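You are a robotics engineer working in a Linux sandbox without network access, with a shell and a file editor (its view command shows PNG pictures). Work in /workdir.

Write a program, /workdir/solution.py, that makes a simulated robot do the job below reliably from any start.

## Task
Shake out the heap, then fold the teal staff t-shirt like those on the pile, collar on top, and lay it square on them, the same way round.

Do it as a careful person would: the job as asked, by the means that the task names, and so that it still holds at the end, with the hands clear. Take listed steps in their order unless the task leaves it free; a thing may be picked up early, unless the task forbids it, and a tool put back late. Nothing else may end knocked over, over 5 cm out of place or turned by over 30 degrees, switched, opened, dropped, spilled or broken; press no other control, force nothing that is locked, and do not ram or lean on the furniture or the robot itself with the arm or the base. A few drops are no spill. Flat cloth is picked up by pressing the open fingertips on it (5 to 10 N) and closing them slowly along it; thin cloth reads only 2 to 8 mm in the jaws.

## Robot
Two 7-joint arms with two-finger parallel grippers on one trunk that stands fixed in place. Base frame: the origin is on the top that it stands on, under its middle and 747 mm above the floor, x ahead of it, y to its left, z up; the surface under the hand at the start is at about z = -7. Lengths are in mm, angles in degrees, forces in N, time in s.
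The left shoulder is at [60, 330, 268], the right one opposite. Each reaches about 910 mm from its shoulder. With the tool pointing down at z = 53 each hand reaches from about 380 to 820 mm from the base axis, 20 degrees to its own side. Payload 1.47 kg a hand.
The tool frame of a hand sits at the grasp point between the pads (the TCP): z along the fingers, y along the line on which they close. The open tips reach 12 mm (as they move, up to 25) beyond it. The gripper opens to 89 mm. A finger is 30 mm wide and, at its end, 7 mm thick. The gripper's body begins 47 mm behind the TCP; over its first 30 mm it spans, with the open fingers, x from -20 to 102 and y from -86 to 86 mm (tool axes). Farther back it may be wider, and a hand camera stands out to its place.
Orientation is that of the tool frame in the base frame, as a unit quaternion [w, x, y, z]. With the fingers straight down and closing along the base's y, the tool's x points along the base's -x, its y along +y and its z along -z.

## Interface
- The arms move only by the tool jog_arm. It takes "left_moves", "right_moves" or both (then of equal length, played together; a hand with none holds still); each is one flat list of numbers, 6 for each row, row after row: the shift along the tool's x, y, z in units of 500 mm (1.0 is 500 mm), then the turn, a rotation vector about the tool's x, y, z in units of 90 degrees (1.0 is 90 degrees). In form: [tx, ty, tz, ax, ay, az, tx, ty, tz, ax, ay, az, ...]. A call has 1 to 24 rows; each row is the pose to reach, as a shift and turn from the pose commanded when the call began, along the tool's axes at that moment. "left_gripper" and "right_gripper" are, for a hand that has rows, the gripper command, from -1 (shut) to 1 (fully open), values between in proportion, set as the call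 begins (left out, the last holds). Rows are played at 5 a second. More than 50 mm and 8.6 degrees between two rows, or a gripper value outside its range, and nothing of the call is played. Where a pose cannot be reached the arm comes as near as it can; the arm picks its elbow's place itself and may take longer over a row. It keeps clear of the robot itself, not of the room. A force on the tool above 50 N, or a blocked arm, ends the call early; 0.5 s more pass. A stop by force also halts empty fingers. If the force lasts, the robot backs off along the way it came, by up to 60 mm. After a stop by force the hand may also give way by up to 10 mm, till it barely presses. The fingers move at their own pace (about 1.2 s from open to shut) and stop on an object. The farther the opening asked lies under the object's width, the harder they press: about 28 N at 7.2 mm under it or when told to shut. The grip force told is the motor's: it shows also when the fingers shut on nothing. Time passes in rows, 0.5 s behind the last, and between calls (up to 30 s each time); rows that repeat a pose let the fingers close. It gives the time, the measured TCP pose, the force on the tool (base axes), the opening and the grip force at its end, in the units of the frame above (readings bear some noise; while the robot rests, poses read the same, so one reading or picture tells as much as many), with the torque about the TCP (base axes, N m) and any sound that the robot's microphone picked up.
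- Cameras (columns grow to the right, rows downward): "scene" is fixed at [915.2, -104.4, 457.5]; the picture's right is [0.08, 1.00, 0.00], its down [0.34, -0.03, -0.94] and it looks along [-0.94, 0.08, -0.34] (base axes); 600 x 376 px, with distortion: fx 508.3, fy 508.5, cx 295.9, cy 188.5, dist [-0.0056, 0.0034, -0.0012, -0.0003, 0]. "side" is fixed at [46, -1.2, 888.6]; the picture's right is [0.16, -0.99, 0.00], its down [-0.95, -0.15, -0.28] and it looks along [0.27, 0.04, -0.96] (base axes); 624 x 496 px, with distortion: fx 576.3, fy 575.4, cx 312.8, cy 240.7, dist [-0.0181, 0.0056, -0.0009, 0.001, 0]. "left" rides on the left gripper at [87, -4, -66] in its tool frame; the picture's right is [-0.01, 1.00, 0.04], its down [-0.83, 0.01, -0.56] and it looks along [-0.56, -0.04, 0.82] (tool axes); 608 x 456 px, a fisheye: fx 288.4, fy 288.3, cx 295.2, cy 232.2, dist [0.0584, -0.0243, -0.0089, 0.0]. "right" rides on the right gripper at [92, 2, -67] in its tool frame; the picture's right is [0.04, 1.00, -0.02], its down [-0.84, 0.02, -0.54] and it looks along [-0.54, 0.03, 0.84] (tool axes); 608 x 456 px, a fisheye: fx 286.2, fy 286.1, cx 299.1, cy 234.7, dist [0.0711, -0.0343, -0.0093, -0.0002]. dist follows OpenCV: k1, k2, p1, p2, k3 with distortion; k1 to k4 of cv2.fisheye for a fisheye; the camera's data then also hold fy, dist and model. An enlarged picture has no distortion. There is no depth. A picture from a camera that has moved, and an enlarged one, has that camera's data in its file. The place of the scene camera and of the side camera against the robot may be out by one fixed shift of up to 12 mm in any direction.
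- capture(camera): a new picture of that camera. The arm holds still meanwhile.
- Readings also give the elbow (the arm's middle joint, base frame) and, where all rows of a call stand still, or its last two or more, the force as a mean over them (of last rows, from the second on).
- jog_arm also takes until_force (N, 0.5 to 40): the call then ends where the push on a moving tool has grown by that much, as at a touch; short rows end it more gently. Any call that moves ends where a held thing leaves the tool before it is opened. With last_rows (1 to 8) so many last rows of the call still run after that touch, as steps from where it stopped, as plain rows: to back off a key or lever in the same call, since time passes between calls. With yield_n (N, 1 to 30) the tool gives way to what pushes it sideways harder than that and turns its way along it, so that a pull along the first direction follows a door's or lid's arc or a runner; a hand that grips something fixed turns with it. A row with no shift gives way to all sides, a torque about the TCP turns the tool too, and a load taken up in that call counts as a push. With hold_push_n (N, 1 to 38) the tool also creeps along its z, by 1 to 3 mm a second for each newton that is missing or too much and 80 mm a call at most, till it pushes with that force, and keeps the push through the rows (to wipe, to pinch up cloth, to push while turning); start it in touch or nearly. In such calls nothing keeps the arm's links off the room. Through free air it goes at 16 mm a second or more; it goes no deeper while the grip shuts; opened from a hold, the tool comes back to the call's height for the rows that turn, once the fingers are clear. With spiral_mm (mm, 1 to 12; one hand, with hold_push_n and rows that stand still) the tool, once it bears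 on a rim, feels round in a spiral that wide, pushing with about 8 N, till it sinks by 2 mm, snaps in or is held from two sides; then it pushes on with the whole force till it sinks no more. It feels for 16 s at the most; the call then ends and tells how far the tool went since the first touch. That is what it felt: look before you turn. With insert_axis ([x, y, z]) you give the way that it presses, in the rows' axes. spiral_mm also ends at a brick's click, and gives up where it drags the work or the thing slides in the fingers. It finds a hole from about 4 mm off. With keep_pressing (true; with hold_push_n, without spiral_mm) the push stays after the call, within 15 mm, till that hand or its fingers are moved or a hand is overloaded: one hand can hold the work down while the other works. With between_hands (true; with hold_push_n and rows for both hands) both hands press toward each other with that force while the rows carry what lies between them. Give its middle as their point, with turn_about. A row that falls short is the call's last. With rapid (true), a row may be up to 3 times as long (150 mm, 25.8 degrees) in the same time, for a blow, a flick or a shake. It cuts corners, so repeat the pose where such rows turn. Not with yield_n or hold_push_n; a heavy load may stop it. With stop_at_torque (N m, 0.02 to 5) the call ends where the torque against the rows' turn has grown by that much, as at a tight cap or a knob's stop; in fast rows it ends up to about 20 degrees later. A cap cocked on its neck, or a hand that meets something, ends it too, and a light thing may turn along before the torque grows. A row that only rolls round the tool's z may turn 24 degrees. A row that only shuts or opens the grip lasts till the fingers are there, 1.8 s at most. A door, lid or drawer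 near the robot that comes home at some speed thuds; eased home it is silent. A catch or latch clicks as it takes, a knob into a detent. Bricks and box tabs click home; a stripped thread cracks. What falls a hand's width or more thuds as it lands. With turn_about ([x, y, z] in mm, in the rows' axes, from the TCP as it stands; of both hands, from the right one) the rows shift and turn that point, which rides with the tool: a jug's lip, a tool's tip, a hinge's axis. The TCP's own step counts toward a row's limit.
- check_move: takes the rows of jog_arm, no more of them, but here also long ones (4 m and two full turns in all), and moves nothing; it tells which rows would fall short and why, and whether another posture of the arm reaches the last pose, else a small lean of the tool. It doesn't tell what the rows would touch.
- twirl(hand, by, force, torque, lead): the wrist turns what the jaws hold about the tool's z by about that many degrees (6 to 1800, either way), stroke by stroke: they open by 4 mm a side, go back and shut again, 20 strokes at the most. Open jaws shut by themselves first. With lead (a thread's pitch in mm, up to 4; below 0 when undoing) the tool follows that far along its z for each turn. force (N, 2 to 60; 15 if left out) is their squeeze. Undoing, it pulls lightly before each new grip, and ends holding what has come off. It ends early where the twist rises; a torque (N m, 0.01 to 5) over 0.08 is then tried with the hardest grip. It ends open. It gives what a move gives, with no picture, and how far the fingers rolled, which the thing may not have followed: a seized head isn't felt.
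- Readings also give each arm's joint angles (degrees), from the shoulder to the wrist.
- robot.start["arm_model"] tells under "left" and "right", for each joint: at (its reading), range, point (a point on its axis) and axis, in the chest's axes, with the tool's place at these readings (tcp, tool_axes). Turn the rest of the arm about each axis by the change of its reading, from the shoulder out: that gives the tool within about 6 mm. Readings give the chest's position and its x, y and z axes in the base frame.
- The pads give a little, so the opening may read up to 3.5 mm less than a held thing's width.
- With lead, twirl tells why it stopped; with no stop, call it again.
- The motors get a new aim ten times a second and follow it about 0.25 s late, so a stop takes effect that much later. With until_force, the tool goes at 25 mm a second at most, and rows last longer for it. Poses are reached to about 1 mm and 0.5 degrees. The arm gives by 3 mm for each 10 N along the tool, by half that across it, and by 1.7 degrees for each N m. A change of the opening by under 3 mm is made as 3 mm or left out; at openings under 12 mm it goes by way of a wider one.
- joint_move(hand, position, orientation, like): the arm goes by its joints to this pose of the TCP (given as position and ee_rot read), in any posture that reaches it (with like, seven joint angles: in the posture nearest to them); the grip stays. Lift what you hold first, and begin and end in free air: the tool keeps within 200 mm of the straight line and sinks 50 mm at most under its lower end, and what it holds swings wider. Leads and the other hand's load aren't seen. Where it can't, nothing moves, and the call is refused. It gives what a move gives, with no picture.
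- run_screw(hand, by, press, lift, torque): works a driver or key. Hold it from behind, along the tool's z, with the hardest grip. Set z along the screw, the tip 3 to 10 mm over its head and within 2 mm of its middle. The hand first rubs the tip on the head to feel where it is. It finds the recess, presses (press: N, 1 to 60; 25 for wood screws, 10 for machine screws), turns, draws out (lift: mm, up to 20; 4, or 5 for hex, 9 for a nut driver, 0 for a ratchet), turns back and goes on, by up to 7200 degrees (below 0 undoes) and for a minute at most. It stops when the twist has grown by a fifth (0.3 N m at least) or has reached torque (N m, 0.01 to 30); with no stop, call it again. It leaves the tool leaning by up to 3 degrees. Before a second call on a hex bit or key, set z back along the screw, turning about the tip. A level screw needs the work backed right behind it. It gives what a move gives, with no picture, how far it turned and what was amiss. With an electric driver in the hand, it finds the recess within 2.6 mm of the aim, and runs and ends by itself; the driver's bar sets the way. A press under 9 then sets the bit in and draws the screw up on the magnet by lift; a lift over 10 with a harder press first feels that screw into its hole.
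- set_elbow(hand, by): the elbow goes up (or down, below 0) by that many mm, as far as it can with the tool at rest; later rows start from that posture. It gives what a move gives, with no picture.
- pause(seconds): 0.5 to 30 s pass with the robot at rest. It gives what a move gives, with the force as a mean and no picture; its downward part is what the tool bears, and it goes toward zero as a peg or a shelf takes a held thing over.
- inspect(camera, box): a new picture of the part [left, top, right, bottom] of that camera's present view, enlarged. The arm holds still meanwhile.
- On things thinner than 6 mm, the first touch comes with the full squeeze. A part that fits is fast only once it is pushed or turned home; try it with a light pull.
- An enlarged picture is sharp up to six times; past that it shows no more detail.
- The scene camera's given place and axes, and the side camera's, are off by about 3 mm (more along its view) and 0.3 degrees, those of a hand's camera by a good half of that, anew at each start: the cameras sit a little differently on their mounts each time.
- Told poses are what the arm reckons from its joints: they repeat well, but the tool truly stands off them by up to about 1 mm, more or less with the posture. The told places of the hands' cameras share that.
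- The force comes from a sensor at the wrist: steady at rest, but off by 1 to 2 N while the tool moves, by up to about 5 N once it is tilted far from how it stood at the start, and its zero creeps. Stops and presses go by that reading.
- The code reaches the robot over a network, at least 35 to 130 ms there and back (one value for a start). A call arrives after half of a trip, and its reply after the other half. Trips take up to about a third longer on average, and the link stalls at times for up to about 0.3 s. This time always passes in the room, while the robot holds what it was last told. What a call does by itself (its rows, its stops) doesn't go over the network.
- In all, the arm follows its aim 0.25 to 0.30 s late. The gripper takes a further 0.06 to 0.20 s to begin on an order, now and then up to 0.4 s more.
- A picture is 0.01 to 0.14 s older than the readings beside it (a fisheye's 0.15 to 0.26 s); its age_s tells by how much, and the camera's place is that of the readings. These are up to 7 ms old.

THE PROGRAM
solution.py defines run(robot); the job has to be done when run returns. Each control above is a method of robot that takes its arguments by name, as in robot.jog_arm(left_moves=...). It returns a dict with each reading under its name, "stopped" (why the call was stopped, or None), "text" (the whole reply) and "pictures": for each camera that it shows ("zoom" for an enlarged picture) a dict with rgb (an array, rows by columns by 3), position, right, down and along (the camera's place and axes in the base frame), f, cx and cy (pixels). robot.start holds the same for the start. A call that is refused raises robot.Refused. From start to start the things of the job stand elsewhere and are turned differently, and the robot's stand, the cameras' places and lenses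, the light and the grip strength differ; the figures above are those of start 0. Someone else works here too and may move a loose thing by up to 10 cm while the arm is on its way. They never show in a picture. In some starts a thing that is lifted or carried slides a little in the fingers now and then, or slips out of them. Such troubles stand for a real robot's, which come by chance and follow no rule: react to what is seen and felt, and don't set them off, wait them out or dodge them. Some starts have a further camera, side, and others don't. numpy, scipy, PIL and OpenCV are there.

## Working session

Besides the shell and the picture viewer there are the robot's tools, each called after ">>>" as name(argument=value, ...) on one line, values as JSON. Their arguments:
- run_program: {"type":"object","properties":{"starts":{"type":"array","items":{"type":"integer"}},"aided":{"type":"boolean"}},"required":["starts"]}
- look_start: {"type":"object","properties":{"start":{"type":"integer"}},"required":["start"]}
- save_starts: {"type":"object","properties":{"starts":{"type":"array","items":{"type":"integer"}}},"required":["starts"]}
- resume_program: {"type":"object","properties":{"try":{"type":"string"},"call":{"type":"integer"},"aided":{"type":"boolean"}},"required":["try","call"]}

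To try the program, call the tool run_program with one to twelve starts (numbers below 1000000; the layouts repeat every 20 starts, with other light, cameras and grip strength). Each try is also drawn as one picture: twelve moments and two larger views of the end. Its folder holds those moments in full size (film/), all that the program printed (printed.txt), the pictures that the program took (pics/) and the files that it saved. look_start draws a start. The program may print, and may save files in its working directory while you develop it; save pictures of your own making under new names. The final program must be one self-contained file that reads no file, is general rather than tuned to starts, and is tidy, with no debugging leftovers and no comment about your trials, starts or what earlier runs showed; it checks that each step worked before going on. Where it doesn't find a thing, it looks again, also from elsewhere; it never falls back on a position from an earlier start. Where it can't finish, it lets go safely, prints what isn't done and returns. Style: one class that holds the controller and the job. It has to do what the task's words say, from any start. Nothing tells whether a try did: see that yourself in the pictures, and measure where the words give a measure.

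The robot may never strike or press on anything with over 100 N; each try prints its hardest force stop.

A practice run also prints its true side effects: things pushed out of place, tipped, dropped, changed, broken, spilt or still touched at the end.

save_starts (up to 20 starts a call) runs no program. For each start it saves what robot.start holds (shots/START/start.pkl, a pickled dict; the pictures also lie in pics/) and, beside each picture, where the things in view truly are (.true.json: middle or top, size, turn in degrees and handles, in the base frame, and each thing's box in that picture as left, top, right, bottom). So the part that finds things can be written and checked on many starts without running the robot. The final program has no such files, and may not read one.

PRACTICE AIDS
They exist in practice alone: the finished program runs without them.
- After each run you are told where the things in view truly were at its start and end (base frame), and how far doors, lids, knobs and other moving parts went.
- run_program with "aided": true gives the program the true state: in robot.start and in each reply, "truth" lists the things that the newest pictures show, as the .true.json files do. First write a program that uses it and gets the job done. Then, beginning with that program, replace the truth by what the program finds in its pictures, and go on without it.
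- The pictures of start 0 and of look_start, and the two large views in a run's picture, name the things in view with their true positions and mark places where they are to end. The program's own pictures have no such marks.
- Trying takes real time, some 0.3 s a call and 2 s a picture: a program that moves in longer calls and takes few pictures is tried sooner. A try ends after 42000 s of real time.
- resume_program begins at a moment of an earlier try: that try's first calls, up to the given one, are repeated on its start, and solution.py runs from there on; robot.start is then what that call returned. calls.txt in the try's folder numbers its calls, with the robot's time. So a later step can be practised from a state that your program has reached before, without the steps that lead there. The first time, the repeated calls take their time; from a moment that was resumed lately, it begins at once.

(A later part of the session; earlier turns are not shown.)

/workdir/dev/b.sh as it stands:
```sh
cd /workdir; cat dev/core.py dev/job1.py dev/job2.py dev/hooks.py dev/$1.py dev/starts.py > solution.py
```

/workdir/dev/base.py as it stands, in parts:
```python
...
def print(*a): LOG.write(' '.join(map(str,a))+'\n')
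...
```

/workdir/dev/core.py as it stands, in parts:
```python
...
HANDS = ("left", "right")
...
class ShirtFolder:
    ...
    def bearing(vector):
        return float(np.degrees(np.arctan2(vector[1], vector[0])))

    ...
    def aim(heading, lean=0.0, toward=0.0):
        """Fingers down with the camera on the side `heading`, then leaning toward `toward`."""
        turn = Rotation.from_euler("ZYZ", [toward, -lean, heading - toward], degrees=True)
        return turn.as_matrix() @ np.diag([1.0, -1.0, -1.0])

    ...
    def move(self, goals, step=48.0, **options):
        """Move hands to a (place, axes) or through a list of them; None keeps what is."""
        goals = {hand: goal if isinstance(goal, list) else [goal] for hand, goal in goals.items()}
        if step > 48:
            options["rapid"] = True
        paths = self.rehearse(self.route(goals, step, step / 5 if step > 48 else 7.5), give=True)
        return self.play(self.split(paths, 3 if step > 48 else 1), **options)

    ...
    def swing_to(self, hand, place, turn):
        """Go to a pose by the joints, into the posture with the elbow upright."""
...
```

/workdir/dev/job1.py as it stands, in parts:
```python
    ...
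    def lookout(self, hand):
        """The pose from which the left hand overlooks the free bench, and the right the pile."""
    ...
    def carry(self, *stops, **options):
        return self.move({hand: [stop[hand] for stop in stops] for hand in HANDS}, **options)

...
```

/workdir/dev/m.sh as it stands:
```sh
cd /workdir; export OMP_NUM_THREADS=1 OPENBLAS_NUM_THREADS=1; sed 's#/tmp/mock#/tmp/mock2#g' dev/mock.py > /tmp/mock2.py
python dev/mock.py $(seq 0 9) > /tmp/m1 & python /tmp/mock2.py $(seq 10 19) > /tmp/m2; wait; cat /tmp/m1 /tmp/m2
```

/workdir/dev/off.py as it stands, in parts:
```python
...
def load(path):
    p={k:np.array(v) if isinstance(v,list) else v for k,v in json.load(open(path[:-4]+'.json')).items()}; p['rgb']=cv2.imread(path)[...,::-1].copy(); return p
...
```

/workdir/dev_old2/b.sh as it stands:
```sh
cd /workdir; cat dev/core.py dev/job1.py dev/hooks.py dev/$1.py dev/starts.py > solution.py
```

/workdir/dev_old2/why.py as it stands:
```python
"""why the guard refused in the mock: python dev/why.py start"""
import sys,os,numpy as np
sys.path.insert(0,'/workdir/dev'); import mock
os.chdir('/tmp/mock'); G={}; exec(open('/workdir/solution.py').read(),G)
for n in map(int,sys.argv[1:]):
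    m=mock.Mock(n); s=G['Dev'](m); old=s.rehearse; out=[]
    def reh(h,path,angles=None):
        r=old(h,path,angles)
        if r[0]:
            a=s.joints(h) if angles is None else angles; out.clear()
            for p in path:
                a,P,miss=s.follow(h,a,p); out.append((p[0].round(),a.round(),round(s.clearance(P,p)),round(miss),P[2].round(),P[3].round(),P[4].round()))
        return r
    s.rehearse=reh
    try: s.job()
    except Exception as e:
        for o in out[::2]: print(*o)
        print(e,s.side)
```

```bash
cd /workdir && cat dev/job2.py dev/hooks.py dev/e7.py dev/mock.py
```

```text
    # ----------------------------------------------------------------- folding

    def rim(self, mask, starts, angle):
        """Where lines from places inside a patch, along a bearing, leave it."""
        steps = np.arange(0, 400.0)
        places = np.asarray(starts)[:, None] + steps[:, None] * self.direction(angle)
        return places[np.arange(len(places)), np.argmax(self.at(mask, places) < 0.5, axis=1)]

    def straight_edge(self, mask, inside, angle, offsets):
        """The edge of a patch beyond a place: its point straight ahead, and the bearing out of it."""
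        axes = self.axes(angle)
        ahead = (self.rim(mask, inside + offsets[:, None] * axes[1], angle) - inside) @ axes[0]
        slope, middle = stats.siegelslopes(ahead, offsets)
        return inside + middle * axes[0], angle - np.degrees(np.arctan(slope))

    def halve(self, neck):
        """Carry the hem over to just short of the collar, and let it go."""
        span, y = self.span(), neck[1]
        self.carry(self.pair([neck[0] - 260, y], 290, span), self.pair([neck[0] - 150, y], 190, span),
                   self.pair([neck[0] - 62, y], 55, span), step=44)
        self.let_go({hand: self.lookout(hand) for hand in HANDS})

    def turn_over(self, neck):
        """Take the halved shirt by its crease and lay it front up beside the pile, collar nearest."""
        mask = self.find_shirt(self.capture("left"), 14)
        crease, angle = self.straight_edge(mask, neck - [200, 0], 180, np.arange(-170.0, 171, 10))
        axes = self.axes(angle - 180)
        starts = crease + np.arange(20.0, 45, 5)[:, None] * axes[0]
        sides = [np.median((self.rim(mask, starts, angle - 90 * out) - crease) @ axes[1]) for out in (1, -1)]
        crease = crease + axes[1] * np.mean(sides)
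        length = (neck - crease) @ axes[0]
        self.kp(); self.say(f'HALVED len {length:.0f} angle {angle - 180:.1f} width {sides[0] - sides[1]:.0f} off {(neck - crease) @ axes[1]:.0f}')
        span = sides[0] - sides[1] - 64
        spots = {hand: (crease + np.array([20, out * span / 2]) @ axes, angle + 90 * out) for hand, out in OUTWARD.items()}
        if not self.pinch(spots):
            raise Trouble("the crease wasn't caught")
        span -= 4
        angle = -20.0
        axes = self.axes(angle)
        grip = np.array([min(self.front - 45, 555), 0.0])
        grip[1] = min(self.shoulder("right")[1] + np.sqrt(700 ** 2 - (grip[0] - self.shoulder("right")[0]) ** 2),
                      self.inner + 290)
        end = grip + np.array([10, -142]) @ axes
        start = end - axes[0] * (length + 15)
        top = self.pile["height"]
        last = self.pair(end, 50, span, angle, -1)
        last["right"] = last["right"][0] + [0, 0, top], last["right"][1]
        last = {hand: (place, self.aim(angle - 90 * OUTWARD[hand], 20, angle + 180)) for hand, (place, _) in last.items()}
        self.carry(self.pair(crease + [70, 0], 150, span, 0, -1), self.pair(crease + [190, 0], length + 110, span, 0, -1),
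                   self.pair(start, length + 100, span, angle, -1), step=44)
        self.untwist()
        self.capture('scene'); self.kp(); self.say('UP')
        self.carry(self.pair(start, length + 40, span, angle, -1), self.pair(end - axes[0] * 80, 140, span, angle, -1), last, step=36)
        self.let_go({"left": self.easy("left", [430, end[1] + 140, 490], 0), "right": self.lookout("right")})
        return end + axes[0] * 20, angle

    def draping(self, grips, across, height, lean):
        """Poses that put the fingertips above the pile: so far along, across and above its top."""
        pile = self.pile
        poses = {}
        for hand, along in grips.items():
            tip = np.r_[pile["middle"] + np.array([along, across]) @ self.axes(pile["angle"]), pile["height"] + height]
            if hand == "left":
                offset = tip - self.shoulder(hand)
                stretch = np.interp(np.linalg.norm(offset + [0, 0, 110]), [700, 880], [0, 1])
                full = 75 + np.degrees(np.arctan2(offset[2], np.hypot(*offset[:2])))
                toward = pile["angle"] - 90
                turn = self.aim(pile["angle"], 45 + stretch * (full - 45), toward + stretch * (self.bearing(offset) - toward))
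            elif lean:
                turn = self.aim(pile["angle"], lean, pile["angle"] - 90)
            else:
                turn = self.easy(hand, tip + [0, 0, TIP], pile["angle"])[1]
            poses[hand] = tip - TIP * turn[:, 2], turn
        return poses

    def fold_onto_pile(self, crease, angle):
        """Lift the halved shirt along one side's fold, and drape it on the pile with both sides under."""
        V = self.V
        picture = self.capture("left")
        axes = self.axes(angle)
        neck, neck_angle, misfit = self.find_collar(self.find_shirt(picture, 6), crease - axes[0] * 328, angle + 180)
        mask = self.find_shirt(picture, 14)
        crease, angle = self.straight_edge(mask, crease - axes[0] * 120, angle, np.arange(60.0, 181, 10))
        axes = self.axes(angle)
        starts = crease + axes[1] * 120 - np.arange(20.0, 45, 5)[:, None] * axes[0]
        side = np.median((self.rim(mask, starts, angle + 90) - crease) @ axes[1])
        neck = self.judge_collar(neck, neck_angle, misfit, True)[0]
        length = (crease - neck) @ axes[0]
        self.capture('scene'); self.say(f'TURNED len {length:.0f} angle {angle:.1f} side {side:.0f} off {(neck - crease) @ axes[1]:.0f}')
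        half = self.pile["width"] / 2
        line = half + 8
        spots = {"left": (neck + np.array([72, line]) @ axes, angle), "right": (crease + np.array([-V['end'], line]) @ axes, angle)}
        if not self.pinch(spots, V['width'], force=V['force']):
            raise Trouble("the side fold wasn't caught")
        span = self.span() - 3
        grips = {"left": 72 - length / 2, "right": 72 - length / 2 + span}
        edge = 232 + line - TIP
        land = -half + 232 - line - 9
        peel = {hand: self.shifted(hand, np.r_[-axes[1] * 30, 130]) for hand in HANDS}
        self.carry(peel, self.draping(grips, 230, 380, 0), self.draping(grips, land + 140, edge + 140, 0), step=44)
        self.untwist()
        self.shots('HANGS')
        over = V['over']
        while np.linalg.norm(self.draping(grips, -half - over, edge - 66 - over, 0)["left"][0] - self.shoulder("left")) > 885:
            over -= 5
        self.carry(self.draping(grips, land, edge, 0), self.draping(grips, -half - over, edge - 66 - max(over, 0), 0), step=26)
        self.shots(f'BENT {over}')
        self.carry(self.draping(grips, -half + 30, edge - 88, 0), self.draping(grips, half - 90, 100, 25),
                   self.draping(grips, half - 18, 22, 45), step=26)
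        self.shots('DOWN')
        self.play({hand: [self.pose[hand]] * 2 for hand in HANDS}, dict.fromkeys(HANDS, 28))
        self.move({hand: [(place - turn[:, 2] * 70, turn), self.lookout(hand)] for hand, (place, turn) in self.pose.items()})
        self.untwist()



import time, pickle, traceback
LOG = open('log.txt', 'w', buffering=1)
def log(*a): LOG.write(' '.join(map(str, a)) + '\n')
np.set_printoptions(precision=0, suppress=True, linewidth=200)
class Counted:
    def __init__(s, r): s.r = r; s.n = 0; s.start = r.start; s.Refused = r.Refused; s.truth = r.start.get('truth')
    def __getattr__(s, k):
        f = getattr(s.r, k)
        def g(**kw):
            s.n += 1; rep = f(**kw)
            if rep.get('truth'): s.truth = rep['truth']
            if rep.get('stopped') and 'asked' not in rep['stopped']: log('  STOP', rep['stopped'])
            return rep
        return g
class Dev(ShirtFolder):
    def __init__(s, robot):
        s.t0 = time.time(); s.np = 0; super().__init__(Counted(robot))
    def say(s, m=''):
        l = s.reading
        log(f'[#{s.robot.n} {time.time()-s.t0:.0f}s t={l["time"]:.0f}]', m, *[f"{h[0].upper()}{s.measured(h)[0].round().astype(int).tolist()} F{s.force(h).round(1).tolist()} o{l[h+'_opening']}".replace(', ', ',') for h in HANDS])
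    def capture(s, c):
        p = super().capture(c); s.keep(p, c); return p
    def state(s): return {k: v for k, v in s.__dict__.items() if k not in ('robot', 'reading', 't0', 'np')}
    def keep(s, p, c):
        q = dict(p); q['rgb'] = cv2.imencode('.jpg', p['rgb'], [cv2.IMWRITE_JPEG_QUALITY, 97, cv2.IMWRITE_JPEG_SAMPLING_FACTOR, cv2.IMWRITE_JPEG_SAMPLING_FACTOR_444])[1]
        pickle.dump(dict(pic=q, state=s.state(), K=s.kp(False)), open(f'p{s.robot.n:03d}_{c}.pkl', 'wb'))
    def kp(s, show=True):
        t = s.robot.truth
        for T in (t['things'] if isinstance(t, dict) else t or []):
            if 'staff' in T['name']:
                K = s.to_bench(T['own_corners'] + [T['neck']])
                if show: log('   HHSSN', str(K.round().astype(int).tolist()).replace(', ', ','), T['lies_open'], round(T['top_z'] - s.level[2]))
                return K
    def enlarge(s, c, pic, place, r):
        p = super().enlarge(c, pic, place, r); s.keep(p, 'zoom'); return p
    def shots(s, m):
        s.capture('scene'); s.capture('right'); s.capture('left'); s.kp(); s.say(m); log('   q', s.joints('left'), s.joints('right'))
    # ---- mock stand-ins
    def take_tip(s, hand, merit, near=None, mask=None, height=8., above=130.):
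        if not s.mock or near is None: return super().take_tip(hand, merit, near, mask, height, above)
        p, h = (np.array([480., 200]), 0) if mask is not None else (np.array(near) + [0, OUTWARD[hand] * 60], 90 * OUTWARD[hand])
        s.pinch({hand: (p, s.heading_for(hand, p, h))})
    def hanging_length(s, h): return 750. if s.mock else super().hanging_length(h)
    def shake_out(s, z, most):
        if s.reading['time'] > LIMIT: raise TimeoutError
        r = super().shake_out(z, most); s.nl += 1
        return [682, 620, 445, 445][s.nl - 1] if s.mock else r
    def find_hem(s, mask):
        if s.mock: return np.array([[s.front - 70, s.lane(620) + o * 232] for o in (1, -1)]) if s.nl == 2 else None
        return super().find_hem(mask)
    def find_shirt(s, picture, height=5., near=None):
        if s.mock and s.fake is not None:
            m = np.zeros(MAP_SHAPE, np.uint8); cv2.fillConvexPoly(m, ((s.corners(s.fake) - MAP_ORIGIN) / CELL)[:, ::-1].astype(np.int32), 1); return m
        return super().find_shirt(picture, height, near)
    def swap_hands(s):
        s.fake = dict(middle=np.array([s.front - 210, s.inner + 200]), angle=0, length=310, width=290); s.say('SWAP'); super().swap_hands(); s.kp()
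    def turn_over(s, neck):
        s.fake = dict(middle=neck - [164, 0], angle=0, length=328, width=464); c, a = super().turn_over(neck)
        s.fake = dict(middle=c - 164 * s.direction(a), angle=a, length=328, width=464); return c, a
    def judge_collar(s, neck, angle, misfit, turned=False):
        if s.mock: return (s.fake['middle'] - 164 * s.direction(s.fake['angle']) if turned else np.array([s.front - 30, s.lane(445)])), s.nl == 3
        K = s.kp(); err = neck - K[4, :2]
        held = all(min(np.linalg.norm(K[:2] - s.pose[h][0], axis=1)) < 90 for h in HANDS) and K[4, 2] < 30
        s.say(f'COLLAR err {err.round()} a {angle:.0f} fit {misfit:.1f} held {held} front {K[0,1] > K[1,1]}')
        if not held and not turned: return None, False
        return neck if np.linalg.norm(err) < 22 else K[4, :2], K[0, 1] > K[1, 1]
    def views(s, m):
        s.shots(m); c = np.r_[s.pile['middle'], 60]
        s.enlarge('right', s.capture('right'), c, 260)
        s.move({'right': (np.r_[c[0] + 120, c[1] - 230, 190], s.aim(-55, 20, 125))}, step=80, grip={'right': OPEN}); s.capture('right')
        s.move({'right': s.lookout('right')}, step=80)
    def pat(s):
        P = s.pile; ax = s.axes(P['angle']); top = P['height']
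        for u, v in [(140, -115), (140, 0), (140, 115), (30, 115), (30, -115)]:
            p = P['middle'] + np.array([u, v]) @ ax; t = s.aim(P['angle'] + 90)
            s.move({'right': [(np.r_[p, top + TIP + z], t) for z in (60, 12)]}, step=80, grip={'right': 25}); s.say('pat')
            s.move({'right': (np.r_[p, top + TIP + 60], t)})
    def job(s):
        s.mock = type(s.robot.r).__name__ == 'Mock'; s.nl = 0; s.fake = None
        s.survey(); log(s.front, s.side, round(s.inner), s.level, {k: np.round(v, 1).tolist() for k, v in s.pile.items()})
        k = s.robot.r.n if s.mock else int(np.argmin(np.linalg.norm(np.array(STARTS) - s.robot.start['left_position'], axis=1)))
        s.V = dict(end=32, width=[56, 68][k % 2], force=[6, 9][k // 2 % 2], over=[45, 5, 80][k % 3]); log('variant', k, s.V)
        for attempt in range(3):
            try:
                if not any(map(s.holds, HANDS)): s.take_heap()
                if s.holds('left'): s.hand_over('left'); s.kp(); s.grip({'left': OPEN})
                s.hand_over('right'); s.kp()
                neck = s.spread(); break
            except Trouble as e:
                s.say(f'TROUBLE {e}')
                if s.mock or s.reading['time'] > 120: raise
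                if all(map(s.holds, HANDS)): s.let_go({'right': s.lookout('right')})
                else: s.let_go({h: s.lookout(h) for h in HANDS if not s.holds(h)})
        s.halve(neck); s.fold_onto_pile(*s.turn_over(neck)); s.views('END'); s.pat(); s.move({'right': s.lookout('right')}, step=80, grip={'right': OPEN}); s.views('PATTED')
LIMIT = 235
def run(robot):
    s = Dev(robot)
    try: s.job()
    except Exception as e: log([(f.name, f.lineno) for f in traceback.extract_tb(e.__traceback__)]); s.say(repr(e))
"""kinematic dry run with a flat synthetic picture: python dev/mock.py [starts]"""
import sys,os,pickle,json,glob,runpy,numpy as np,cv2
sys.path.insert(0,'/workdir/dev')
import kin
from scipy.spatial.transform import Rotation as Rot
TAB={0:(2.4,610,384),1:(-4,612,560),2:(3,600,600),3:(-5,608,465),4:(-2,602,570),5:(0,600,595),6:(-3,590,565),7:(-2.4,606,586),8:(4,562,605),9:(1.6,602,392),10:(-3,600,535),11:(-2,600,600),12:(3,595,590),13:(-2,580,625),14:(-4,615,560),15:(2,595,595),16:(0,595,590),17:(-3,595,585),18:(0,590,575),19:(0,610,455)}
class Refused(Exception): pass
class Mock:
    Refused=Refused; mock=True
    def __init__(s,n):
        s.n=n; s.start=pickle.load(open(f'/workdir/shots/{n}/start.pkl','rb')); s.t=0
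        s.q={h:np.array(s.start[h+'_joint angles']) for h in('left','right')}; s.o={'left':89,'right':89}
        s.c={h:kin.fk(h,s.q[h])[:2] for h in s.q}; s.c={h:(p,Rot.from_matrix(R).as_matrix()) for h,(p,R) in s.c.items()}
        th=[t for f in glob.glob(f'/workdir/shots/{n}/pics/*.true.json') for t in json.load(open(f))['things']]
        s.sh=[t for t in th if 'staff' in t['name']][0]; s.pile=max([t for t in th if 'folded' in t['name']],key=lambda t:t['top_z']); s.z=s.pile['top_z']-47
        s.start['truth']=[s.sh]; s.gap=(999,0); s.j3=0; s.k=0
    def rep(s,st=None):
        r=dict(time=s.t,stopped=st,text='',truth=[s.sh])
        for h in s.q:
            p,R=s.c[h]; x,y,z,w=Rot.from_matrix(R).as_quat()
            r.update({h+'_position':list(p),h+'_ee_rot':[w,x,y,z],h+'_joint angles':list(s.q[h]),h+'_wrist_force':[0,0,0],h+'_opening':s.o[h]})
        return r
    def balls(s,h):
        p,R,P,_=kin.fk(h,s.q[h])
        c=np.vstack([np.linspace(P[0]-[0,0,230],P[0],4),np.linspace(P[0],P[2],4),np.linspace(P[3],P[4],5),p+np.array([[0,0,-247],[0,0,-180],[0,0,-110],[95,0,-80],[0,55,-65],[0,-55,-65],[0,0,0]])@R.T])
        return c,np.array([60]*4+[75]*4+[65]*5+[50,45,60,35,30,30,20])
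    def check(s):
        (a,ra),(b,rb)=s.balls('left'),s.balls('right')
        D=np.linalg.norm(a[:,None]-b,axis=2)-ra[:,None]-rb; g=D.min(); ij=tuple(map(int,np.unravel_index(D.argmin(),D.shape)))
        for c,r in((a,ra),(b,rb)):
            g=min(g,(np.linalg.norm(c[-8:,None]-c[:6],axis=2)-r[-8:,None]-r[:6]).min(),(np.hypot(c[:,0],c[:,1])-r-20).min())
        s.gap=min(s.gap,(round(g),s.k,ij if g==D.min() else ())); s.j3=max(s.j3,*[abs(q[2]) for q in s.q.values()])
    def jog_arm(s,**k):
        s.k+=1; st=None; rows={h:np.reshape(k[h+'_moves'],(-1,6)) for h in s.q if h+'_moves' in k}; c0=dict(s.c); m=3 if k.get('rapid') else 1
        n={len(v) for v in rows.values()}; assert len(n)==1 and max(n)<=24
        for h in rows:
            if h+'_gripper' in k: assert abs(k[h+'_gripper'])<=1; s.o[h]=max(3,round((k[h+'_gripper']+1)*44.5))
        for i in range(max(n)):
            for h,v in rows.items():
                p=c0[h][0]+c0[h][1]@v[i,:3]*500; R=c0[h][1]@Rot.from_rotvec(v[i,3:]*np.pi/2).as_matrix()
                assert np.linalg.norm(p-s.c[h][0])<=50*m and Rot.from_matrix(R@s.c[h][1].T).magnitude()<=np.radians(8.6*m),'row too long'
                if 'until_force' in k and p[2]<s.z+24: p[2]=s.z+24; st='asked'
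                s.c[h]=(p,R); s.q[h],e=kin.ik(h,p,R,s.q[h],30)
            s.check(); s.t+=.2
            if st: break
        s.t+=.6
        if os.environ.get('Q'): print(s.k,s.gap,*[(s.c[h][0].round().astype(int).tolist(),s.q[h].round().astype(int).tolist()) for h in s.q])
        return s.rep(st)
    def joint_move(s,hand,position,orientation,like):
        s.k+=1; w,x,y,z=orientation; s.c[hand]=(np.array(position),Rot.from_quat([x,y,z,w]).as_matrix()); s.q[hand],e=kin.ik(hand,*s.c[hand],like); assert e<2,('joint_move',position); s.t+=2.5; return s.rep()
    def pause(s,seconds): s.k+=1; s.t+=seconds+.5; return s.rep()
    def inspect(s,camera,box): r=s.capture(camera); r['pictures']['zoom']=r['pictures'][camera]; return r
    def capture(s,camera):
        s.k+=1; p=dict(s.start['pictures'][camera])
        if camera in s.c:
            t,R=s.c[camera]; p.update(position=t+R@[88,0,-66],right=R@[0,1,0],down=R@[-.83,0,-.558],along=R@[-.558,0,.83],dist=np.zeros(4))
            v,u=np.indices((456,608)); u=(u-p['cx'])/p['f']; v=(v-p['cy'])/p['fy']; a=np.hypot(u,v)+1e-9
            d=(u*np.sin(a)/a)[...,None]*p['right']+(v*np.sin(a)/a)[...,None]*p['down']+np.cos(a)[...,None]*p['along']
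            def hit(z): return (p['position']+d*((z-p['position'][2])/np.minimum(d[...,2:],-1e-3)))[...,:2]
            im=np.zeros((456,608,3),np.uint8)+np.uint8([90,80,70]); P=hit(s.z); an,f,l=TAB[s.n]; c,si=np.cos(np.radians(an)),np.sin(np.radians(an))
            im[(P@[c,si]<f)&(P@[-si,c]<l)]=170; im[np.linalg.norm(P-s.sh['centre'][:2],axis=2)<110]=(10,100,90)
            cs=cv2.minAreaRect(np.float32(s.pile['corners'])[:,:2].copy()); an=np.radians((cs[2]+45)%90-45); P=hit(s.z+45)-s.pile['centre'][:2]
            im[(abs(P@[np.cos(an),np.sin(an)])<175)&(abs(P@[-np.sin(an),np.cos(an)])<140)]=(10,100,90); p['rgb']=im
        r=s.rep(); r['pictures']={camera:p}; return r
if __name__=='__main__':
    os.makedirs('/tmp/mock',exist_ok=True); os.chdir('/tmp/mock')
    for n in map(int,sys.argv[1:] or range(20)):
        m=Mock(n); runpy.run_path('/workdir/solution.py')['run'](m); print(n,'t',round(m.t),'gap',m.gap,'j3',round(m.j3),'|',open('log.txt').read().strip().split('\n')[-1].split(' L[')[0][:130])
```

```bash
cd /workdir && sh dev/b.sh e7 && Q=1 python dev/mock.py 16 | tail -32; cat /tmp/mock/log.txt | tail -22; cat dev/why.py
```

```text
69 (24, 62, (13, 12)) ([501, 500, 46], [-29, 18, 8, 128, -4, 35, 72]) ([504, 63, 46], [38, 36, 5, 97, -4, 46, 134])
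70 (24, 62, (13, 12)) ([501, 500, 46], [-29, 18, 8, 128, -4, 35, 72]) ([504, 63, 46], [38, 36, 5, 97, -4, 46, 134])
71 (24, 62, (13, 12)) ([452, 297, 481], [-15, -15, 16, 91, 4, 98, 1]) ([450, -220, 481], [21, -12, -4, 89, -3, 97, 17])
73 (24, 62, (13, 12)) ([256, 481, 20], [-18, -13, -25, 173, -17, 20, -116]) ([256, 78, 19], [50, 19, 14, 132, -9, 29, -19])
74 (24, 62, (13, 12)) ([256, 481, 20], [-18, -13, -25, 173, -17, 20, -116]) ([256, 78, 19], [50, 19, 14, 132, -9, 29, -19])
75 (21, 75, ()) ([258, 337, 422], [2, -19, -3, 105, 0, 132, -111]) ([119, -38, 421], [46, -22, 24, 103, 7, 111, -1])
78 (21, 75, ()) ([580, 219, 41], [9, 41, 5, 89, -6, 71, -94]) ([444, -156, 86], [58, 19, -41, 122, 27, 64, -70])
79 (21, 75, ()) ([580, 219, 41], [9, 41, 5, 89, -6, 71, -94]) ([444, -156, 86], [58, 19, -41, 122, 27, 64, -70])
80 (21, 75, ()) ([432, 172, 481], [13, -7, 8, 82, 1, 105, 22]) ([450, -220, 481], [54, -15, -29, 89, -10, 98, 23])
84 (21, 75, ()) ([340, 251, 20], [14, -4, 2, 165, 1, 20, -5]) ([551, 174, 19], [40, 65, 11, 52, -11, 64, 70])
85 (21, 75, ()) ([340, 251, 20], [14, -4, 2, 165, 1, 20, -5]) ([551, 174, 19], [40, 65, 11, 52, -11, 64, 70])
86 (10, 86, (17, 10)) ([231, -171, 549], [13, -27, 43, 102, 30, 52, 76]) ([431, -102, 554], [15, -10, 11, 77, 8, 96, 3])
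90 (10, 86, (17, 10)) ([316, -370, 331], [38, 29, 33, 92, -76, 8, 154]) ([527, -299, 344], [5, -2, -1, 100, 0, 82, -20])
94 (10, 86, (17, 10)) ([205, -133, 75], [3, 25, 68, 142, -128, 31, 175]) ([417, -40, 75], [38, 38, 20, 96, -38, 90, 53])
98 (10, 86, (17, 10)) ([205, -133, 75], [3, 25, 68, 142, -128, 31, 175]) ([417, -40, 75], [38, 38, 20, 96, -38, 90, 53])
99 (10, 86, (17, 10)) ([450, 297, 480], [-162, -33, 124, 27, -144, -95, 171]) ([450, -220, 481], [11, -12, 5, 89, -1, 97, 16])
105 (10, 86, (17, 10)) ([450, 297, 480], [-162, -33, 124, 27, -144, -95, 171]) ([470, -450, 181], [-8, 8, -15, 114, 13, 76, 27])
107 (10, 86, (17, 10)) ([450, 297, 480], [-162, -33, 124, 27, -144, -95, 171]) ([450, -220, 481], [12, -12, 4, 89, -1, 97, 16])
108 (10, 86, (17, 10)) ([450, 297, 480], [-162, -33, 124, 27, -144, -95, 171]) ([525, -268, 72], [16, 14, -9, 128, 3, 38, -109])
109 (10, 86, (17, 10)) ([450, 297, 480], [-162, -33, 124, 27, -144, -95, 171]) ([525, -268, 120], [17, 8, -9, 126, 2, 46, -108])
110 (10, 86, (17, 10)) ([450, 297, 480], [-162, -33, 124, 27, -144, -95, 171]) ([478, -163, 72], [25, 11, -3, 132, 1, 37, -93])
111 (10, 86, (17, 10)) ([450, 297, 480], [-162, -33, 124, 27, -144, -95, 171]) ([478, -163, 120], [25, 5, -3, 130, 0, 45, -93])
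112 (10, 86, (17, 10)) ([450, 297, 480], [-162, -33, 124, 27, -144, -95, 171]) ([431, -58, 72], [33, 12, 3, 130, -1, 38, -77])
113 (10, 86, (17, 10)) ([450, 297, 480], [-162, -33, 124, 27, -144, -95, 171]) ([431, -58, 120], [33, 7, 3, 128, -1, 45, -77])
114 (10, 86, (17, 10)) ([450, 297, 480], [-162, -33, 124, 27, -144, -95, 171]) ([330, -103, 72], [35, -5, 5, 152, 1, 33, -75])
115 (10, 86, (17, 10)) ([450, 297, 480], [-162, -33, 124, 27, -144, -95, 171]) ([330, -103, 120], [35, -13, 5, 150, 2, 43, -75])
116 (10, 86, (17, 10)) ([450, 297, 480], [-162, -33, 124, 27, -144, -95, 171]) ([424, -313, 72], [20, -3, -18, 150, -2, 33, -110])
117 (10, 86, (17, 10)) ([450, 297, 480], [-162, -33, 124, 27, -144, -95, 171]) ([424, -313, 120], [20, -11, -17, 148, -5, 43, -108])
118 (10, 86, (17, 10)) ([450, 297, 480], [-162, -33, 124, 27, -144, -95, 171]) ([450, -220, 481], [9, -12, 6, 89, 0, 97, 15])
124 (10, 86, (17, 10)) ([450, 297, 480], [-162, -33, 124, 27, -144, -95, 171]) ([470, -450, 181], [-9, 8, -13, 114, 13, 76, 27])
126 (10, 86, (17, 10)) ([450, 297, 480], [-162, -33, 124, 27, -144, -95, 171]) ([450, -220, 481], [10, -12, 5, 89, 0, 97, 15])
16 t 214 gap (10, 86, (17, 10)) j3 124 |    q [-162.  -33.  124.   27. -144.  -95.  171.] [  9. -12.   6.  89.  -0.  97.  15.]
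[#83 4s t=174] TURNED len 328 angle -20.0 side 232 off -0 L[432,172,490] F[0.0,0.0,0.0] o89 R[450,-220,490] F[0.0,0.0,0.0] o89
[#85 4s t=177] pinched L[340,251,29] F[0.0,0.0,0.0] o3 R[551,174,28] F[0.0,0.0,0.0] o3
   HHSSN [[266,267,5],[192,215,5],[154,217,12],[341,210,2],[251,27,5]] 0.13 148
[#89 4s t=182] HANGS L[231,-171,558] F[0.0,0.0,0.0] o3 R[431,-102,563] F[0.0,0.0,0.0] o3
   q [ 13. -27.  43. 102.  30.  52.  76.] [ 15. -10.  11.  77.   8.  96.   3.]
   HHSSN [[266,267,5],[192,215,5],[154,217,12],[341,210,2],[251,27,5]] 0.13 148
[#93 4s t=185] BENT 5 L[316,-370,340] F[0.0,0.0,0.0] o3 R[527,-299,353] F[0.0,0.0,0.0] o3
   q [ 38.  29.  33.  92. -76.   8. 154.] [  5.  -2.  -1. 100.  -0.  82. -20.]
   HHSSN [[266,267,5],[192,215,5],[154,217,12],[341,210,2],[251,27,5]] 0.13 148
[#97 4s t=190] DOWN L[205,-133,84] F[0.0,0.0,0.0] o3 R[417,-40,84] F[0.0,0.0,0.0] o3
   q [   3.   25.   68.  142. -128.   31.  175.] [ 38.  38.  20.  96. -38.  90.  53.]
   HHSSN [[266,267,5],[192,215,5],[154,217,12],[341,210,2],[251,27,5]] 0.13 148
[#102 5s t=194] END L[450,297,489] F[0.0,0.0,0.0] o28 R[450,-220,490] F[0.0,0.0,0.0] o28
   q [-162.  -33.  124.   27. -144.  -95.  171.] [ 11. -12.   5.  89.  -1.  97.  16.]
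[#108 5s t=200] pat L[450,297,489] F[0.0,0.0,0.0] o28 R[525,-268,81] F[0.0,0.0,0.0] o25
[#110 5s t=202] pat L[450,297,489] F[0.0,0.0,0.0] o28 R[478,-163,81] F[0.0,0.0,0.0] o25
[#112 5s t=204] pat L[450,297,489] F[0.0,0.0,0.0] o28 R[431,-58,81] F[0.0,0.0,0.0] o25
[#114 5s t=206] pat L[450,297,489] F[0.0,0.0,0.0] o28 R[330,-103,81] F[0.0,0.0,0.0] o25
[#116 5s t=208] pat L[450,297,489] F[0.0,0.0,0.0] o28 R[424,-313,81] F[0.0,0.0,0.0] o25
   HHSSN [[266,267,5],[192,215,5],[154,217,12],[341,210,2],[251,27,5]] 0.13 148
[#121 5s t=211] PATTED L[450,297,489] F[0.0,0.0,0.0] o28 R[450,-220,490] F[0.0,0.0,0.0] o89
   q [-162.  -33.  124.   27. -144.  -95.  171.] [  9. -12.   6.  89.  -0.  97.  15.]
"""why the guard refused in the mock: python dev/why.py start"""
import sys,os,numpy as np,traceback
sys.path.insert(0,'/workdir/dev'); import mock
os.chdir('/tmp/mock'); G={}; exec(open('/workdir/solution.py').read(),G)
N=[f'lo{i+1}' for i in range(7)]+[f'hi{i+1}' for i in range(7)]+['reach']+[f'room{i}' for i in range(7,20)]+[f'apart{i}' for i in range(5,20)]+['z']
for n in map(int,sys.argv[1:]):
    m=mock.Mock(n); s=G['Dev'](m)
    try: s.job()
    except Exception as e:
        tb=e.__traceback__
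        while tb.tb_next: tb=tb.tb_next
        L=tb.tb_frame.f_locals; print(n,e,'side',s.side,[f.name for f in traceback.extract_tb(e.__traceback__)][2:])
        if 'margins' in L: print('   ',{N[i]:round(v) for i,v in enumerate(L['margins']) if v<12},'lean',L['leans'],'\n    q',L['angles'],'row',len(L['tried'][L['hand']]),'of',len(L['paths'][L['hand']]),'q0',s.joints(L['hand']))
```

View /workdir/start0/pics/000_scene.png

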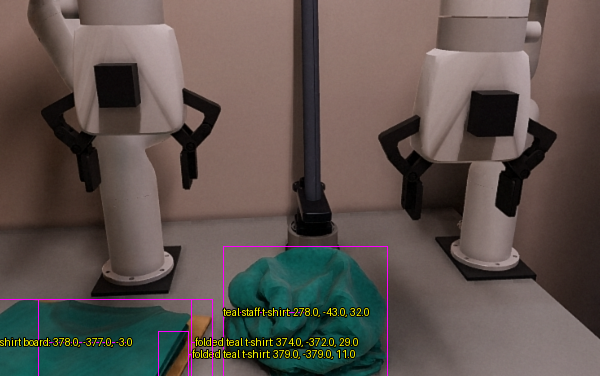

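```bash
cd /workdir && python - <<'E'
import re
s=open('dev/job2.py').read()
old=s[s.index('                stretch = np.interp'):s.index('            elif lean:')]
new='''                far = np.linalg.norm(offset + [0, 0, 110])
                full = 75 + np.degrees(np.arctan2(offset[2], np.hypot(*offset[:2])))
                toward = np.interp(far, [700, 880], [pile["angle"] - 90, self.bearing(offset)])
                turn = self.aim(pile["angle"], np.interp(far, [450, 700, 880], [min(full - 45, 45), min(full - 25, 45), full]), toward)
'''
s=s.replace(old,new).replace('> 885','> 875')
open('dev/job2.py','w').write(s)
E
sh dev/b.sh e7; sh dev/m.sh; python -c "
import pickle;s=pickle.load(open('/workdir/shots/0/start.pkl','rb'));print(s['arm_model']['left']['range'])"
```

```text
0 t 215 gap (9, 95, (12, 5)) j3 52 |    q [31. -4. -0. 80. -3. 99. 33.] [-17. -12.   9.  88.   3.  98. -10.]
1 t 215 gap (8, 100, (16, 15)) j3 72 |    q [17. -9. -0. 85. -1. 98. 13.] [ -5. -18.   8.  94.   2.  98.   8.]
2 t 211 gap (10, 89, (17, 10)) j3 52 |    q [  3. -17.  -0.  92.  -1.  99.   5.] [15. -8.  5. 83. -1. 99. 17.]
3 t 221 gap (4, 101, (16, 15)) j3 73 |    q [26. -4. -0. 81. -2. 98. 21.] [-14. -20.  10.  96.   4.  98.   2.]
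4 t 223 gap (7, 102, (16, 15)) j3 59 |    q [ 11. -12.  -0.  89.  -1.  97.   9.] [  8. -14.   7.  90.  -0.  98.  17.]
5 t 210 gap (14, 98, (13, 10)) j3 56 |    q [  8. -14.  -0.  90.  -1.  99.   8.] [ 10. -11.   6.  87.  -0.  99.  16.]
6 t 223 gap (8, 102, (13, 10)) j3 60 |    q [ 13. -11.  -0.  88.  -1.  98.  10.] [  7. -14.   7.  91.   0.  98.  17.]
7 t 212 gap (18, 94, (13, 10)) j3 57 |    q [ 25. -10. -13.  86.  -3.  99.   9.] [ 13. -12.   6.  87.  -1.  99.  21.]
8 t 215 gap (5, 60, (13, 13)) j3 57 |    q [  2. -19.   0.  94.  -1.  99.   6.] [12. -6.  9. 81. -1. 99. 18.]
9 t 191 gap (0, 93, (12, 5)) j3 80 | [#96 4s t=191] Trouble('the left arm has no room at [ 297. -540.  325.]')
10 t 208 gap (6, 98, (13, 10)) j3 65 |    q [ 15. -11.  -0.  88.  -1.  97.  12.] [  9. -15.   6.  92.  -0.  97.  17.]
11 t 215 gap (8, 100, (13, 10)) j3 58 |    q [ 11. -12.  -0.  88.  -1.  98.   9.] [  5. -15.   7.  90.   0.  99.  14.]
12 t 210 gap (12, 89, (17, 10)) j3 53 |    q [  5. -17.  -0.  93.  -1.  99.   8.] [14. -8.  6. 83. -1. 99. 16.]
13 t 218 gap (7, 100, (13, 10)) j3 57 |    q [  6. -13.  -0.  90.  -0.  97.   4.] [ 10. -13.   8.  89.  -0.  98.  19.]
14 t 224 gap (7, 102, (13, 10)) j3 73 |    q [17. -9. -0. 86. -1. 97. 13.] [  4. -17.   6.  94.   0.  98.  14.]
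15 t 206 gap (15, 88, (17, 10)) j3 55 |    q [  6. -15.  -0.  91.  -1.  98.   8.] [11. -9.  7. 85. -1. 99. 17.]
16 t 185 gap (10, 86, (17, 10)) j3 75 | [#93 4s t=185] Trouble('the left arm has no room at [ 231. -179.  136.]')
17 t 215 gap (7, 100, (13, 10)) j3 62 |    q [ 14. -10.  -0.  86.  -1.  98.  10.] [  3. -16.   7.  92.   1.  98.  13.]
18 t 214 gap (9, 100, (13, 10)) j3 80 |    q [ 12. -14.  -0.  90.  -1.  97.  12.] [  4. -14.   8.  90.   1.  97.  11.]
19 t 213 gap (7, 73, ()) j3 63 |    q [24. -8. -0. 85. -2. 98. 24.] [ 31. -16. -19.  91.  -6.  98.  11.]
[[-175.0, 175.0], [-116.0, 118.0], [-175.0, 175.0], [-3.0, 181.0], [-175.0, 175.0], [-95.0, 178.0], [-175.0, 175.0]]
```

```bash
cd /workdir && python dev/why.py 9 16; grep -A1 -E "HANGS|BENT|DOWN" /tmp/mock/log.txt; head -1 /tmp/mock/log.txt
```

```text
9 the left arm has no room at [ 297. -540.  325.] side 392.0 ['fold_onto_pile', 'carry', 'move', 'rehearse']
    {'reach': -1} lean {'left': array([10.,  3.,  0.]), 'right': array([0., 0., 0.])} 
    q {'left': array([ 83.,  69., -23.,  35.,  38.,   6.,  67.]), 'right': array([-29.,   3.,   8.,  96.,  -0.,  79., -32.])} row 2 of 20 q0 [66. 53. 24. 56. 62. -6.  7.]
16 the left arm has no room at [ 231. -179.  136.] side 590.0 ['fold_onto_pile', 'carry', 'move', 'rehearse']
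    {'apart12': -2, 'apart13': 12} lean {'left': array([-2.,  2.,  0.]), 'right': array([ 1., -2., -0.])} 
    q {'left': array([ 18.,  17.,  53., 130., -44.,  23., 131.]), 'right': array([ 26.,  15.,  22., 119., -36.,  69.,  45.])} row 14 of 18 q0 [ 38.  29.  33.  92. -76.   8. 154.]
[#92 4s t=188] HANGS L[267,-377,538] F[0.0,0.0,0.0] o3 R[484,-364,563] F[0.0,0.0,0.0] o3
   q [ 25.  41.  80.  92.  28. -33.  20.] [-23.  -4.  13.  69.  11. 103. -19.]
--
[#96 4s t=191] BENT -90 L[291,-502,340] F[0.0,0.0,0.0] o3 R[509,-484,358] F[0.0,0.0,0.0] o3
   q [66. 53. 24. 56. 62. -6.  7.] [-27.  -5.  10. 103.   1.  74. -29.]
--
[#89 4s t=182] HANGS L[231,-171,558] F[0.0,0.0,0.0] o3 R[431,-102,563] F[0.0,0.0,0.0] o3
   q [ 13. -27.  43. 102.  30.  52.  76.] [ 15. -10.  11.  77.   8.  96.   3.]
--
[#93 4s t=185] BENT 5 L[316,-370,340] F[0.0,0.0,0.0] o3 R[527,-299,353] F[0.0,0.0,0.0] o3
   q [ 38.  29.  33.  92. -76.   8. 154.] [  5.  -2.  -1. 100.  -0.  82. -20.]
602.0 392.0 -268 [ 0.  0. -2.] {'middle': [376.3, -459.8], 'angle': 10.4, 'length': 349.0, 'width': 278.3, 'fill': 1.0, 'height': 45.0}
```

```bash
cd /workdir && sed -i 's/\[min(full - 45, 45), min(full - 25, 45), full\]/[min(full - 25, 45), min(full - 18, 45), full]/' dev/job2.py && python - <<'E'
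s=open('/workdir/dev/job2.py').read()
old=s[s.index('        self.move({hand: [(place - turn[:, 2] * 70, turn), self.lookout(hand)]'):]
new='''        self.move({hand: [(place - turn[:, 2] * 70, turn), (place - turn[:, 2] * 70 + [0, 60, 140], turn)]
                   for hand, (place, turn) in self.pose.items()})
        for hand in HANDS:
            self.swing_to(hand, *self.lookout(hand))

'''
open('/workdir/dev/job2.py','w').write(s.replace(old,new))
E
sh dev/b.sh e7; sh dev/m.sh | cut -c1-110; python - <<'E'
import sys; sys.path.insert(0,'/workdir/dev')
import numpy as np
from scipy.spatial.transform import Rotation
from core import ShirtFolder as S
t=S.aim(0,90,0); print(t.round(2)); print((t@Rotation.from_euler('y',-24,degrees=True).as_matrix()).round(2))
E
```

```text
0 t 216 gap (9, 95, (12, 5)) j3 52 |    q [31. -4. -0. 80. -3. 99. 33.] [ -4. -12.  -1.  88.   1.  97.  -8.]
1 t 215 gap (12, 91, (17, 10)) j3 72 |    q [17. -9. -0. 85. -1. 98. 13.] [ 11. -18.  -3.  94.  -2.  98.  12.]
2 t 186 gap (10, 89, (17, 10)) j3 52 | [#97 4s t=186] Trouble('the left arm has no room at [237.  -2. 291.]')
3 t 223 gap (10, 92, (12, 4)) j3 73 |    q [26. -4. -0. 81. -2. 98. 21.] [  6. -20.  -3.  96.  -2.  98.   7.]
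4 t 224 gap (16, 93, (17, 10)) j3 59 |    q [ 11. -12.  -0.  89.  -1.  97.   9.] [ 20. -14.  -2.  90.  -3.  98
5 t 185 gap (25, 73, ()) j3 56 | [#97 4s t=185] Trouble('the right arm has no room at [507.  19. 273.]')
6 t 225 gap (14, 93, (17, 10)) j3 60 |    q [ 13. -11.  -0.  88.  -1.  98.  10.] [ 19. -14.  -2.  91.  -3.  98
7 t 190 gap (24, 75, ()) j3 57 | [#98 4s t=190] Trouble('the right arm has no room at [505.  53. 238.]')
8 t 216 gap (5, 60, (13, 13)) j3 57 |    q [  2. -19.   0.  94.  -1.  99.   6.] [22. -6.  1. 81. -2. 99. 18.]
9 t 191 gap (0, 93, (12, 5)) j3 80 | [#96 4s t=191] Trouble('the left arm has no room at [ 297. -540.  325.]')
10 t 183 gap (24, 72, ()) j3 65 | [#97 4s t=183] Trouble('the left arm has no room at [276.  23. 291.]')
11 t 216 gap (11, 91, (17, 10)) j3 58 |    q [ 11. -12.  -0.  88.  -1.  98.   9.] [ 16. -14.  -2.  90.  -2.  9
12 t 211 gap (12, 89, (17, 10)) j3 53 |    q [  5. -17.  -0.  93.  -1.  99.   8.] [20. -8.  1. 83. -2. 99. 17.
13 t 193 gap (14, 75, ()) j3 57 | [#99 4s t=193] Trouble('the left arm has no room at [243.  27. 292.]')
14 t 225 gap (20, 93, (17, 10)) j3 73 |    q [17. -9. -0. 86. -1. 97. 13.] [ 17. -17.  -4.  94.  -3.  98.  17.
15 t 181 gap (15, 88, (17, 10)) j3 55 | [#96 4s t=181] Trouble('the left arm has no room at [275.  12. 291.]')
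16 t 218 gap (10, 86, (17, 10)) j3 75 |    q [  5. -15.  -0.  92.  -1.  97.   5.] [ 16. -12.   0.  89.  -2.  9
17 t 216 gap (19, 74, ()) j3 62 |    q [ 14. -10.  -0.  86.  -1.  98.  10.] [ 17. -16.  -4.  92.  -3.  98.  16
18 t 215 gap (13, 91, (17, 10)) j3 80 |    q [ 12. -14.  -0.  90.  -1.  97.  12.] [ 16. -13.  -2.  90.  -2.  9
19 t 215 gap (7, 73, ()) j3 57 |    q [24. -8. -0. 85. -2. 98. 24.] [  7. -15.  -1.  91.  -1.  98.   6.]
[[ 0.  0.  1.]
 [ 0. -1.  0.]
 [ 1.  0. -0.]]
[[ 0.41  0.    0.91]
 [ 0.   -1.    0.  ]
 [ 0.91  0.   -0.41]]
```

```bash
cd /workdir && python - <<'E'
s=open('/workdir/dev/job2.py').read()
old=s[s.index('        self.move({hand: [(place - turn[:, 2] * 70, turn), (place'):]
new='''        back = {hand: (place - turn[:, 2] * 70, turn) for hand, (place, turn) in self.pose.items()}
        self.carry(back, {"left": (back["left"][0] + [0, 100, 160], None), "right": self.lookout("right")})
        self.swing_to("left", *self.lookout("left"))

'''
open('/workdir/dev/job2.py','w').write(s.replace(old,new))
E
sh dev/b.sh e7; sh dev/m.sh | cut -c1-110
```

```text
0 t 215 gap (9, 95, (12, 5)) j3 52 |    q [31. -4. -0. 80. -3. 99. 33.] [-18. -12.  10.  88.   3.  98. -10.]
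1 t 214 gap (12, 91, (17, 10)) j3 72 |    q [17. -9. -0. 85. -1. 98. 13.] [ -4. -18.   8.  94.   2.  98.   8.]
2 t 211 gap (10, 89, (17, 10)) j3 52 |    q [  3. -17.  -0.  92.  -1.  99.   5.] [15. -8.  5. 83. -1. 99. 17.]
3 t 221 gap (10, 92, (12, 4)) j3 73 |    q [26. -4. -0. 81. -2. 98. 21.] [-13. -20.  10.  96.   3.  98.   2.]
4 t 223 gap (16, 93, (17, 10)) j3 59 |    q [ 11. -12.  -0.  89.  -1.  97.   9.] [ 10. -14.   6.  90.  -0.  98
5 t 209 gap (22, 98, (13, 10)) j3 56 |    q [  8. -14.  -0.  90.  -1.  99.   8.] [ 11. -11.   5.  87.  -1.  99
6 t 223 gap (14, 93, (17, 10)) j3 60 |    q [ 13. -11.  -0.  88.  -1.  98.  10.] [  8. -14.   6.  91.  -0.  98
7 t 214 gap (19, 99, (13, 10)) j3 57 |    q [ 10. -11.  -0.  87.  -1.  98.   7.] [ 15. -12.   5.  87.  -1.  99
8 t 214 gap (5, 60, (13, 13)) j3 57 |    q [  2. -19.   0.  94.  -1.  99.   6.] [14. -6.  8. 81. -1. 99. 18.]
9 t 191 gap (0, 93, (12, 5)) j3 80 | [#96 4s t=191] Trouble('the left arm has no room at [ 297. -540.  325.]')
10 t 208 gap (24, 72, ()) j3 65 |    q [ 15. -11.  -0.  88.  -1.  97.  12.] [  9. -15.   5.  92.  -0.  97.  17
11 t 215 gap (11, 91, (17, 10)) j3 58 |    q [ 11. -12.  -0.  88.  -1.  98.   9.] [  6. -14.   6.  90.   0.  9
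12 t 209 gap (12, 89, (17, 10)) j3 53 |    q [  5. -17.  -0.  93.  -1.  99.   8.] [15. -8.  5. 83. -1. 99. 16.
13 t 218 gap (14, 75, ()) j3 57 |    q [  6. -13.  -0.  90.  -0.  97.   4.] [ 11. -13.   7.  89.  -1.  98.  20
14 t 224 gap (20, 93, (17, 10)) j3 73 |    q [17. -9. -0. 86. -1. 97. 13.] [  4. -17.   6.  94.   0.  98.  14.
15 t 206 gap (15, 88, (17, 10)) j3 55 |    q [  7. -16.  -0.  91.  -1.  99.   8.] [14. -9.  5. 85. -1. 99. 17.
16 t 216 gap (10, 86, (17, 10)) j3 75 |    q [  5. -15.  -0.  92.  -1.  97.   5.] [  8. -12.   7.  89.  -0.  9
17 t 214 gap (19, 74, ()) j3 62 |    q [ 14. -10.  -0.  86.  -1.  98.  10.] [  3. -16.   6.  92.   0.  98.  13
18 t 214 gap (13, 91, (17, 10)) j3 80 |    q [ 12. -14.  -0.  90.  -1.  97.  12.] [  4. -14.   7.  90.   1.  9
19 t 213 gap (7, 73, ()) j3 65 |    q [24. -8. -0. 85. -2. 98. 24.] [ 32. -16. -20.  91.  -7.  98.  11.]
```

```bash
cd /workdir && cat dev/off.py dev/pv.py dev/raw.py dev/sm.py; ls runs/011_start3 | head -40
```

```text
"""offline use of the class: S=get(); S,p,K=pk(path)"""
import sys,os,pickle,runpy,glob,numpy as np,cv2,json
sys.path.insert(0,'/workdir/dev')
os.makedirs('/tmp/mock',exist_ok=True); _d=os.getcwd(); os.chdir('/tmp/mock'); G={}; exec(compile(open('/workdir/solution.py').read(),'/workdir/solution.py','exec'),G); os.chdir(_d)
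np.set_printoptions(precision=1,suppress=True,linewidth=200)
class R: 
    Refused=Exception
    start=pickle.load(open('/workdir/shots/0/start.pkl','rb'))
def get(): return G['ShirtFolder'](R)
def load(path):
    p={k:np.array(v) if isinstance(v,list) else v for k,v in json.load(open(path[:-4]+'.json')).items()}; p['rgb']=cv2.imread(path)[...,::-1].copy(); return p
def pk(path):
    d=pickle.load(open(path,'rb')); S=get(); S.__dict__.update(d['state']); p=d['pic']; p['rgb']=cv2.imdecode(p['rgb'],1); return S,p,d['K']
def cell(P): return tuple(int(round(v)) for v in ((np.array(P)[:2]-G['MAP_ORIGIN'])/G['CELL'])[::-1])
def bright(im,g=.7): return (255*(im/255.)**g).astype(np.uint8)
def crop(S,im,K=None,title='',y0=None,w=880):
    y1=S.side+40 if y0 is None else y0+w; c1=min(800,cell([0,y1])[0]); o=im[50:345,c1-w//2:c1][::-1,::-1].copy()
    if K is not None:
        for k,n in zip(K,'HhSsN'):
            c=cell(k); cv2.circle(o,(c1-1-c[0],344-c[1]),1,(255,0,0),-1); cv2.putText(o,n,(c1-c[0]+2,344-c[1]),0,.35,(255,255,0))
    cv2.putText(o,title,(2,11),0,.4,(255,255,255)); return o
def sheet(ims,cols,k=1):
    ims=list(ims)
    while len(ims)%cols: ims.append(ims[0]*0)
    o=np.vstack([np.hstack(ims[i:i+cols]) for i in range(0,len(ims),cols)])[...,::-1]
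    cv2.imwrite('/workdir/v/a.jpg',cv2.resize(o,None,fx=k,fy=k,interpolation=cv2.INTER_AREA if k<1 else cv2.INTER_CUBIC))
"""plan views of saved pictures: python dev/pv.py cols scale files"""
from off import *
ims=[]
for f in sys.argv[3:]:
    S,p,K=pk(f); ims.append(crop(S,bright(S.plan_view(p,float(os.environ.get('H',5)))),K,f.replace('runs/','')[:-4]))
sheet(ims,int(sys.argv[1]),float(sys.argv[2]))
"""raw saved pictures: python dev/raw.py cols width files"""
from off import *
from mont import mont
ims=[]
for f in sys.argv[3:]:
    S,p,K=pk(f); im=bright(p['rgb'])[...,::-1].copy(); cv2.putText(im,f.replace('runs/','')[:-4],(2,14),0,.55,(0,255,255)); ims.append(im)
mont(ims,int(sys.argv[1]),int(sys.argv[2]),'/workdir/v/a.jpg')
"""short logs: python dev/sm.py run [starts]"""
import sys,glob,re
for f in sorted(glob.glob(f'/workdir/runs/{sys.argv[1]}_start*/log.txt'),key=lambda f:int(f.split('start')[1].split('/')[0])):
    n=f.split('start')[1].split('/')[0]
    if sys.argv[2:] and n not in sys.argv[2:]: continue
    L=open(f).read().strip().split('\n'); o=[]
    for l in L[:-1]:
        m=re.match(r'\[#(\d+) \d+s t=(\d+)\] (.*?) L\[.*?o([\d.]+) R.*o([\d.]+)$',l)
        if m and not m[3].startswith(('over','high','shaken','trailed','pressed')):
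            w=re.sub(r'array|\s+(?=[-\d])(?<=[\[,] )','',m[3])[:40]; o.append(f'p({m[4]},{m[5]})'.replace('88.8','-') if w=='pinched' else f'#{m[1]} {w}')
    print(n,'|',' '.join(o),'|',L[-1][:190])
calls.txt
film
film.png
log.txt
p003_left.pkl
p006_right.pkl
p008_left.pkl
p013_right.pkl
p016_right.pkl
p022_left.pkl
p024_left.pkl
p034_right.pkl
p044_left.pkl
p054_right.pkl
p067_right.pkl
p068_left.pkl
p077_scene.pkl
p078_right.pkl
p079_left.pkl
p084_scene.pkl
p085_left.pkl
p086_right.pkl
p088_scene.pkl
p089_left.pkl
p090_right.pkl
p094_scene.pkl
p095_right.pkl
p096_left.pkl
pics
printed.txt
solution.py
```

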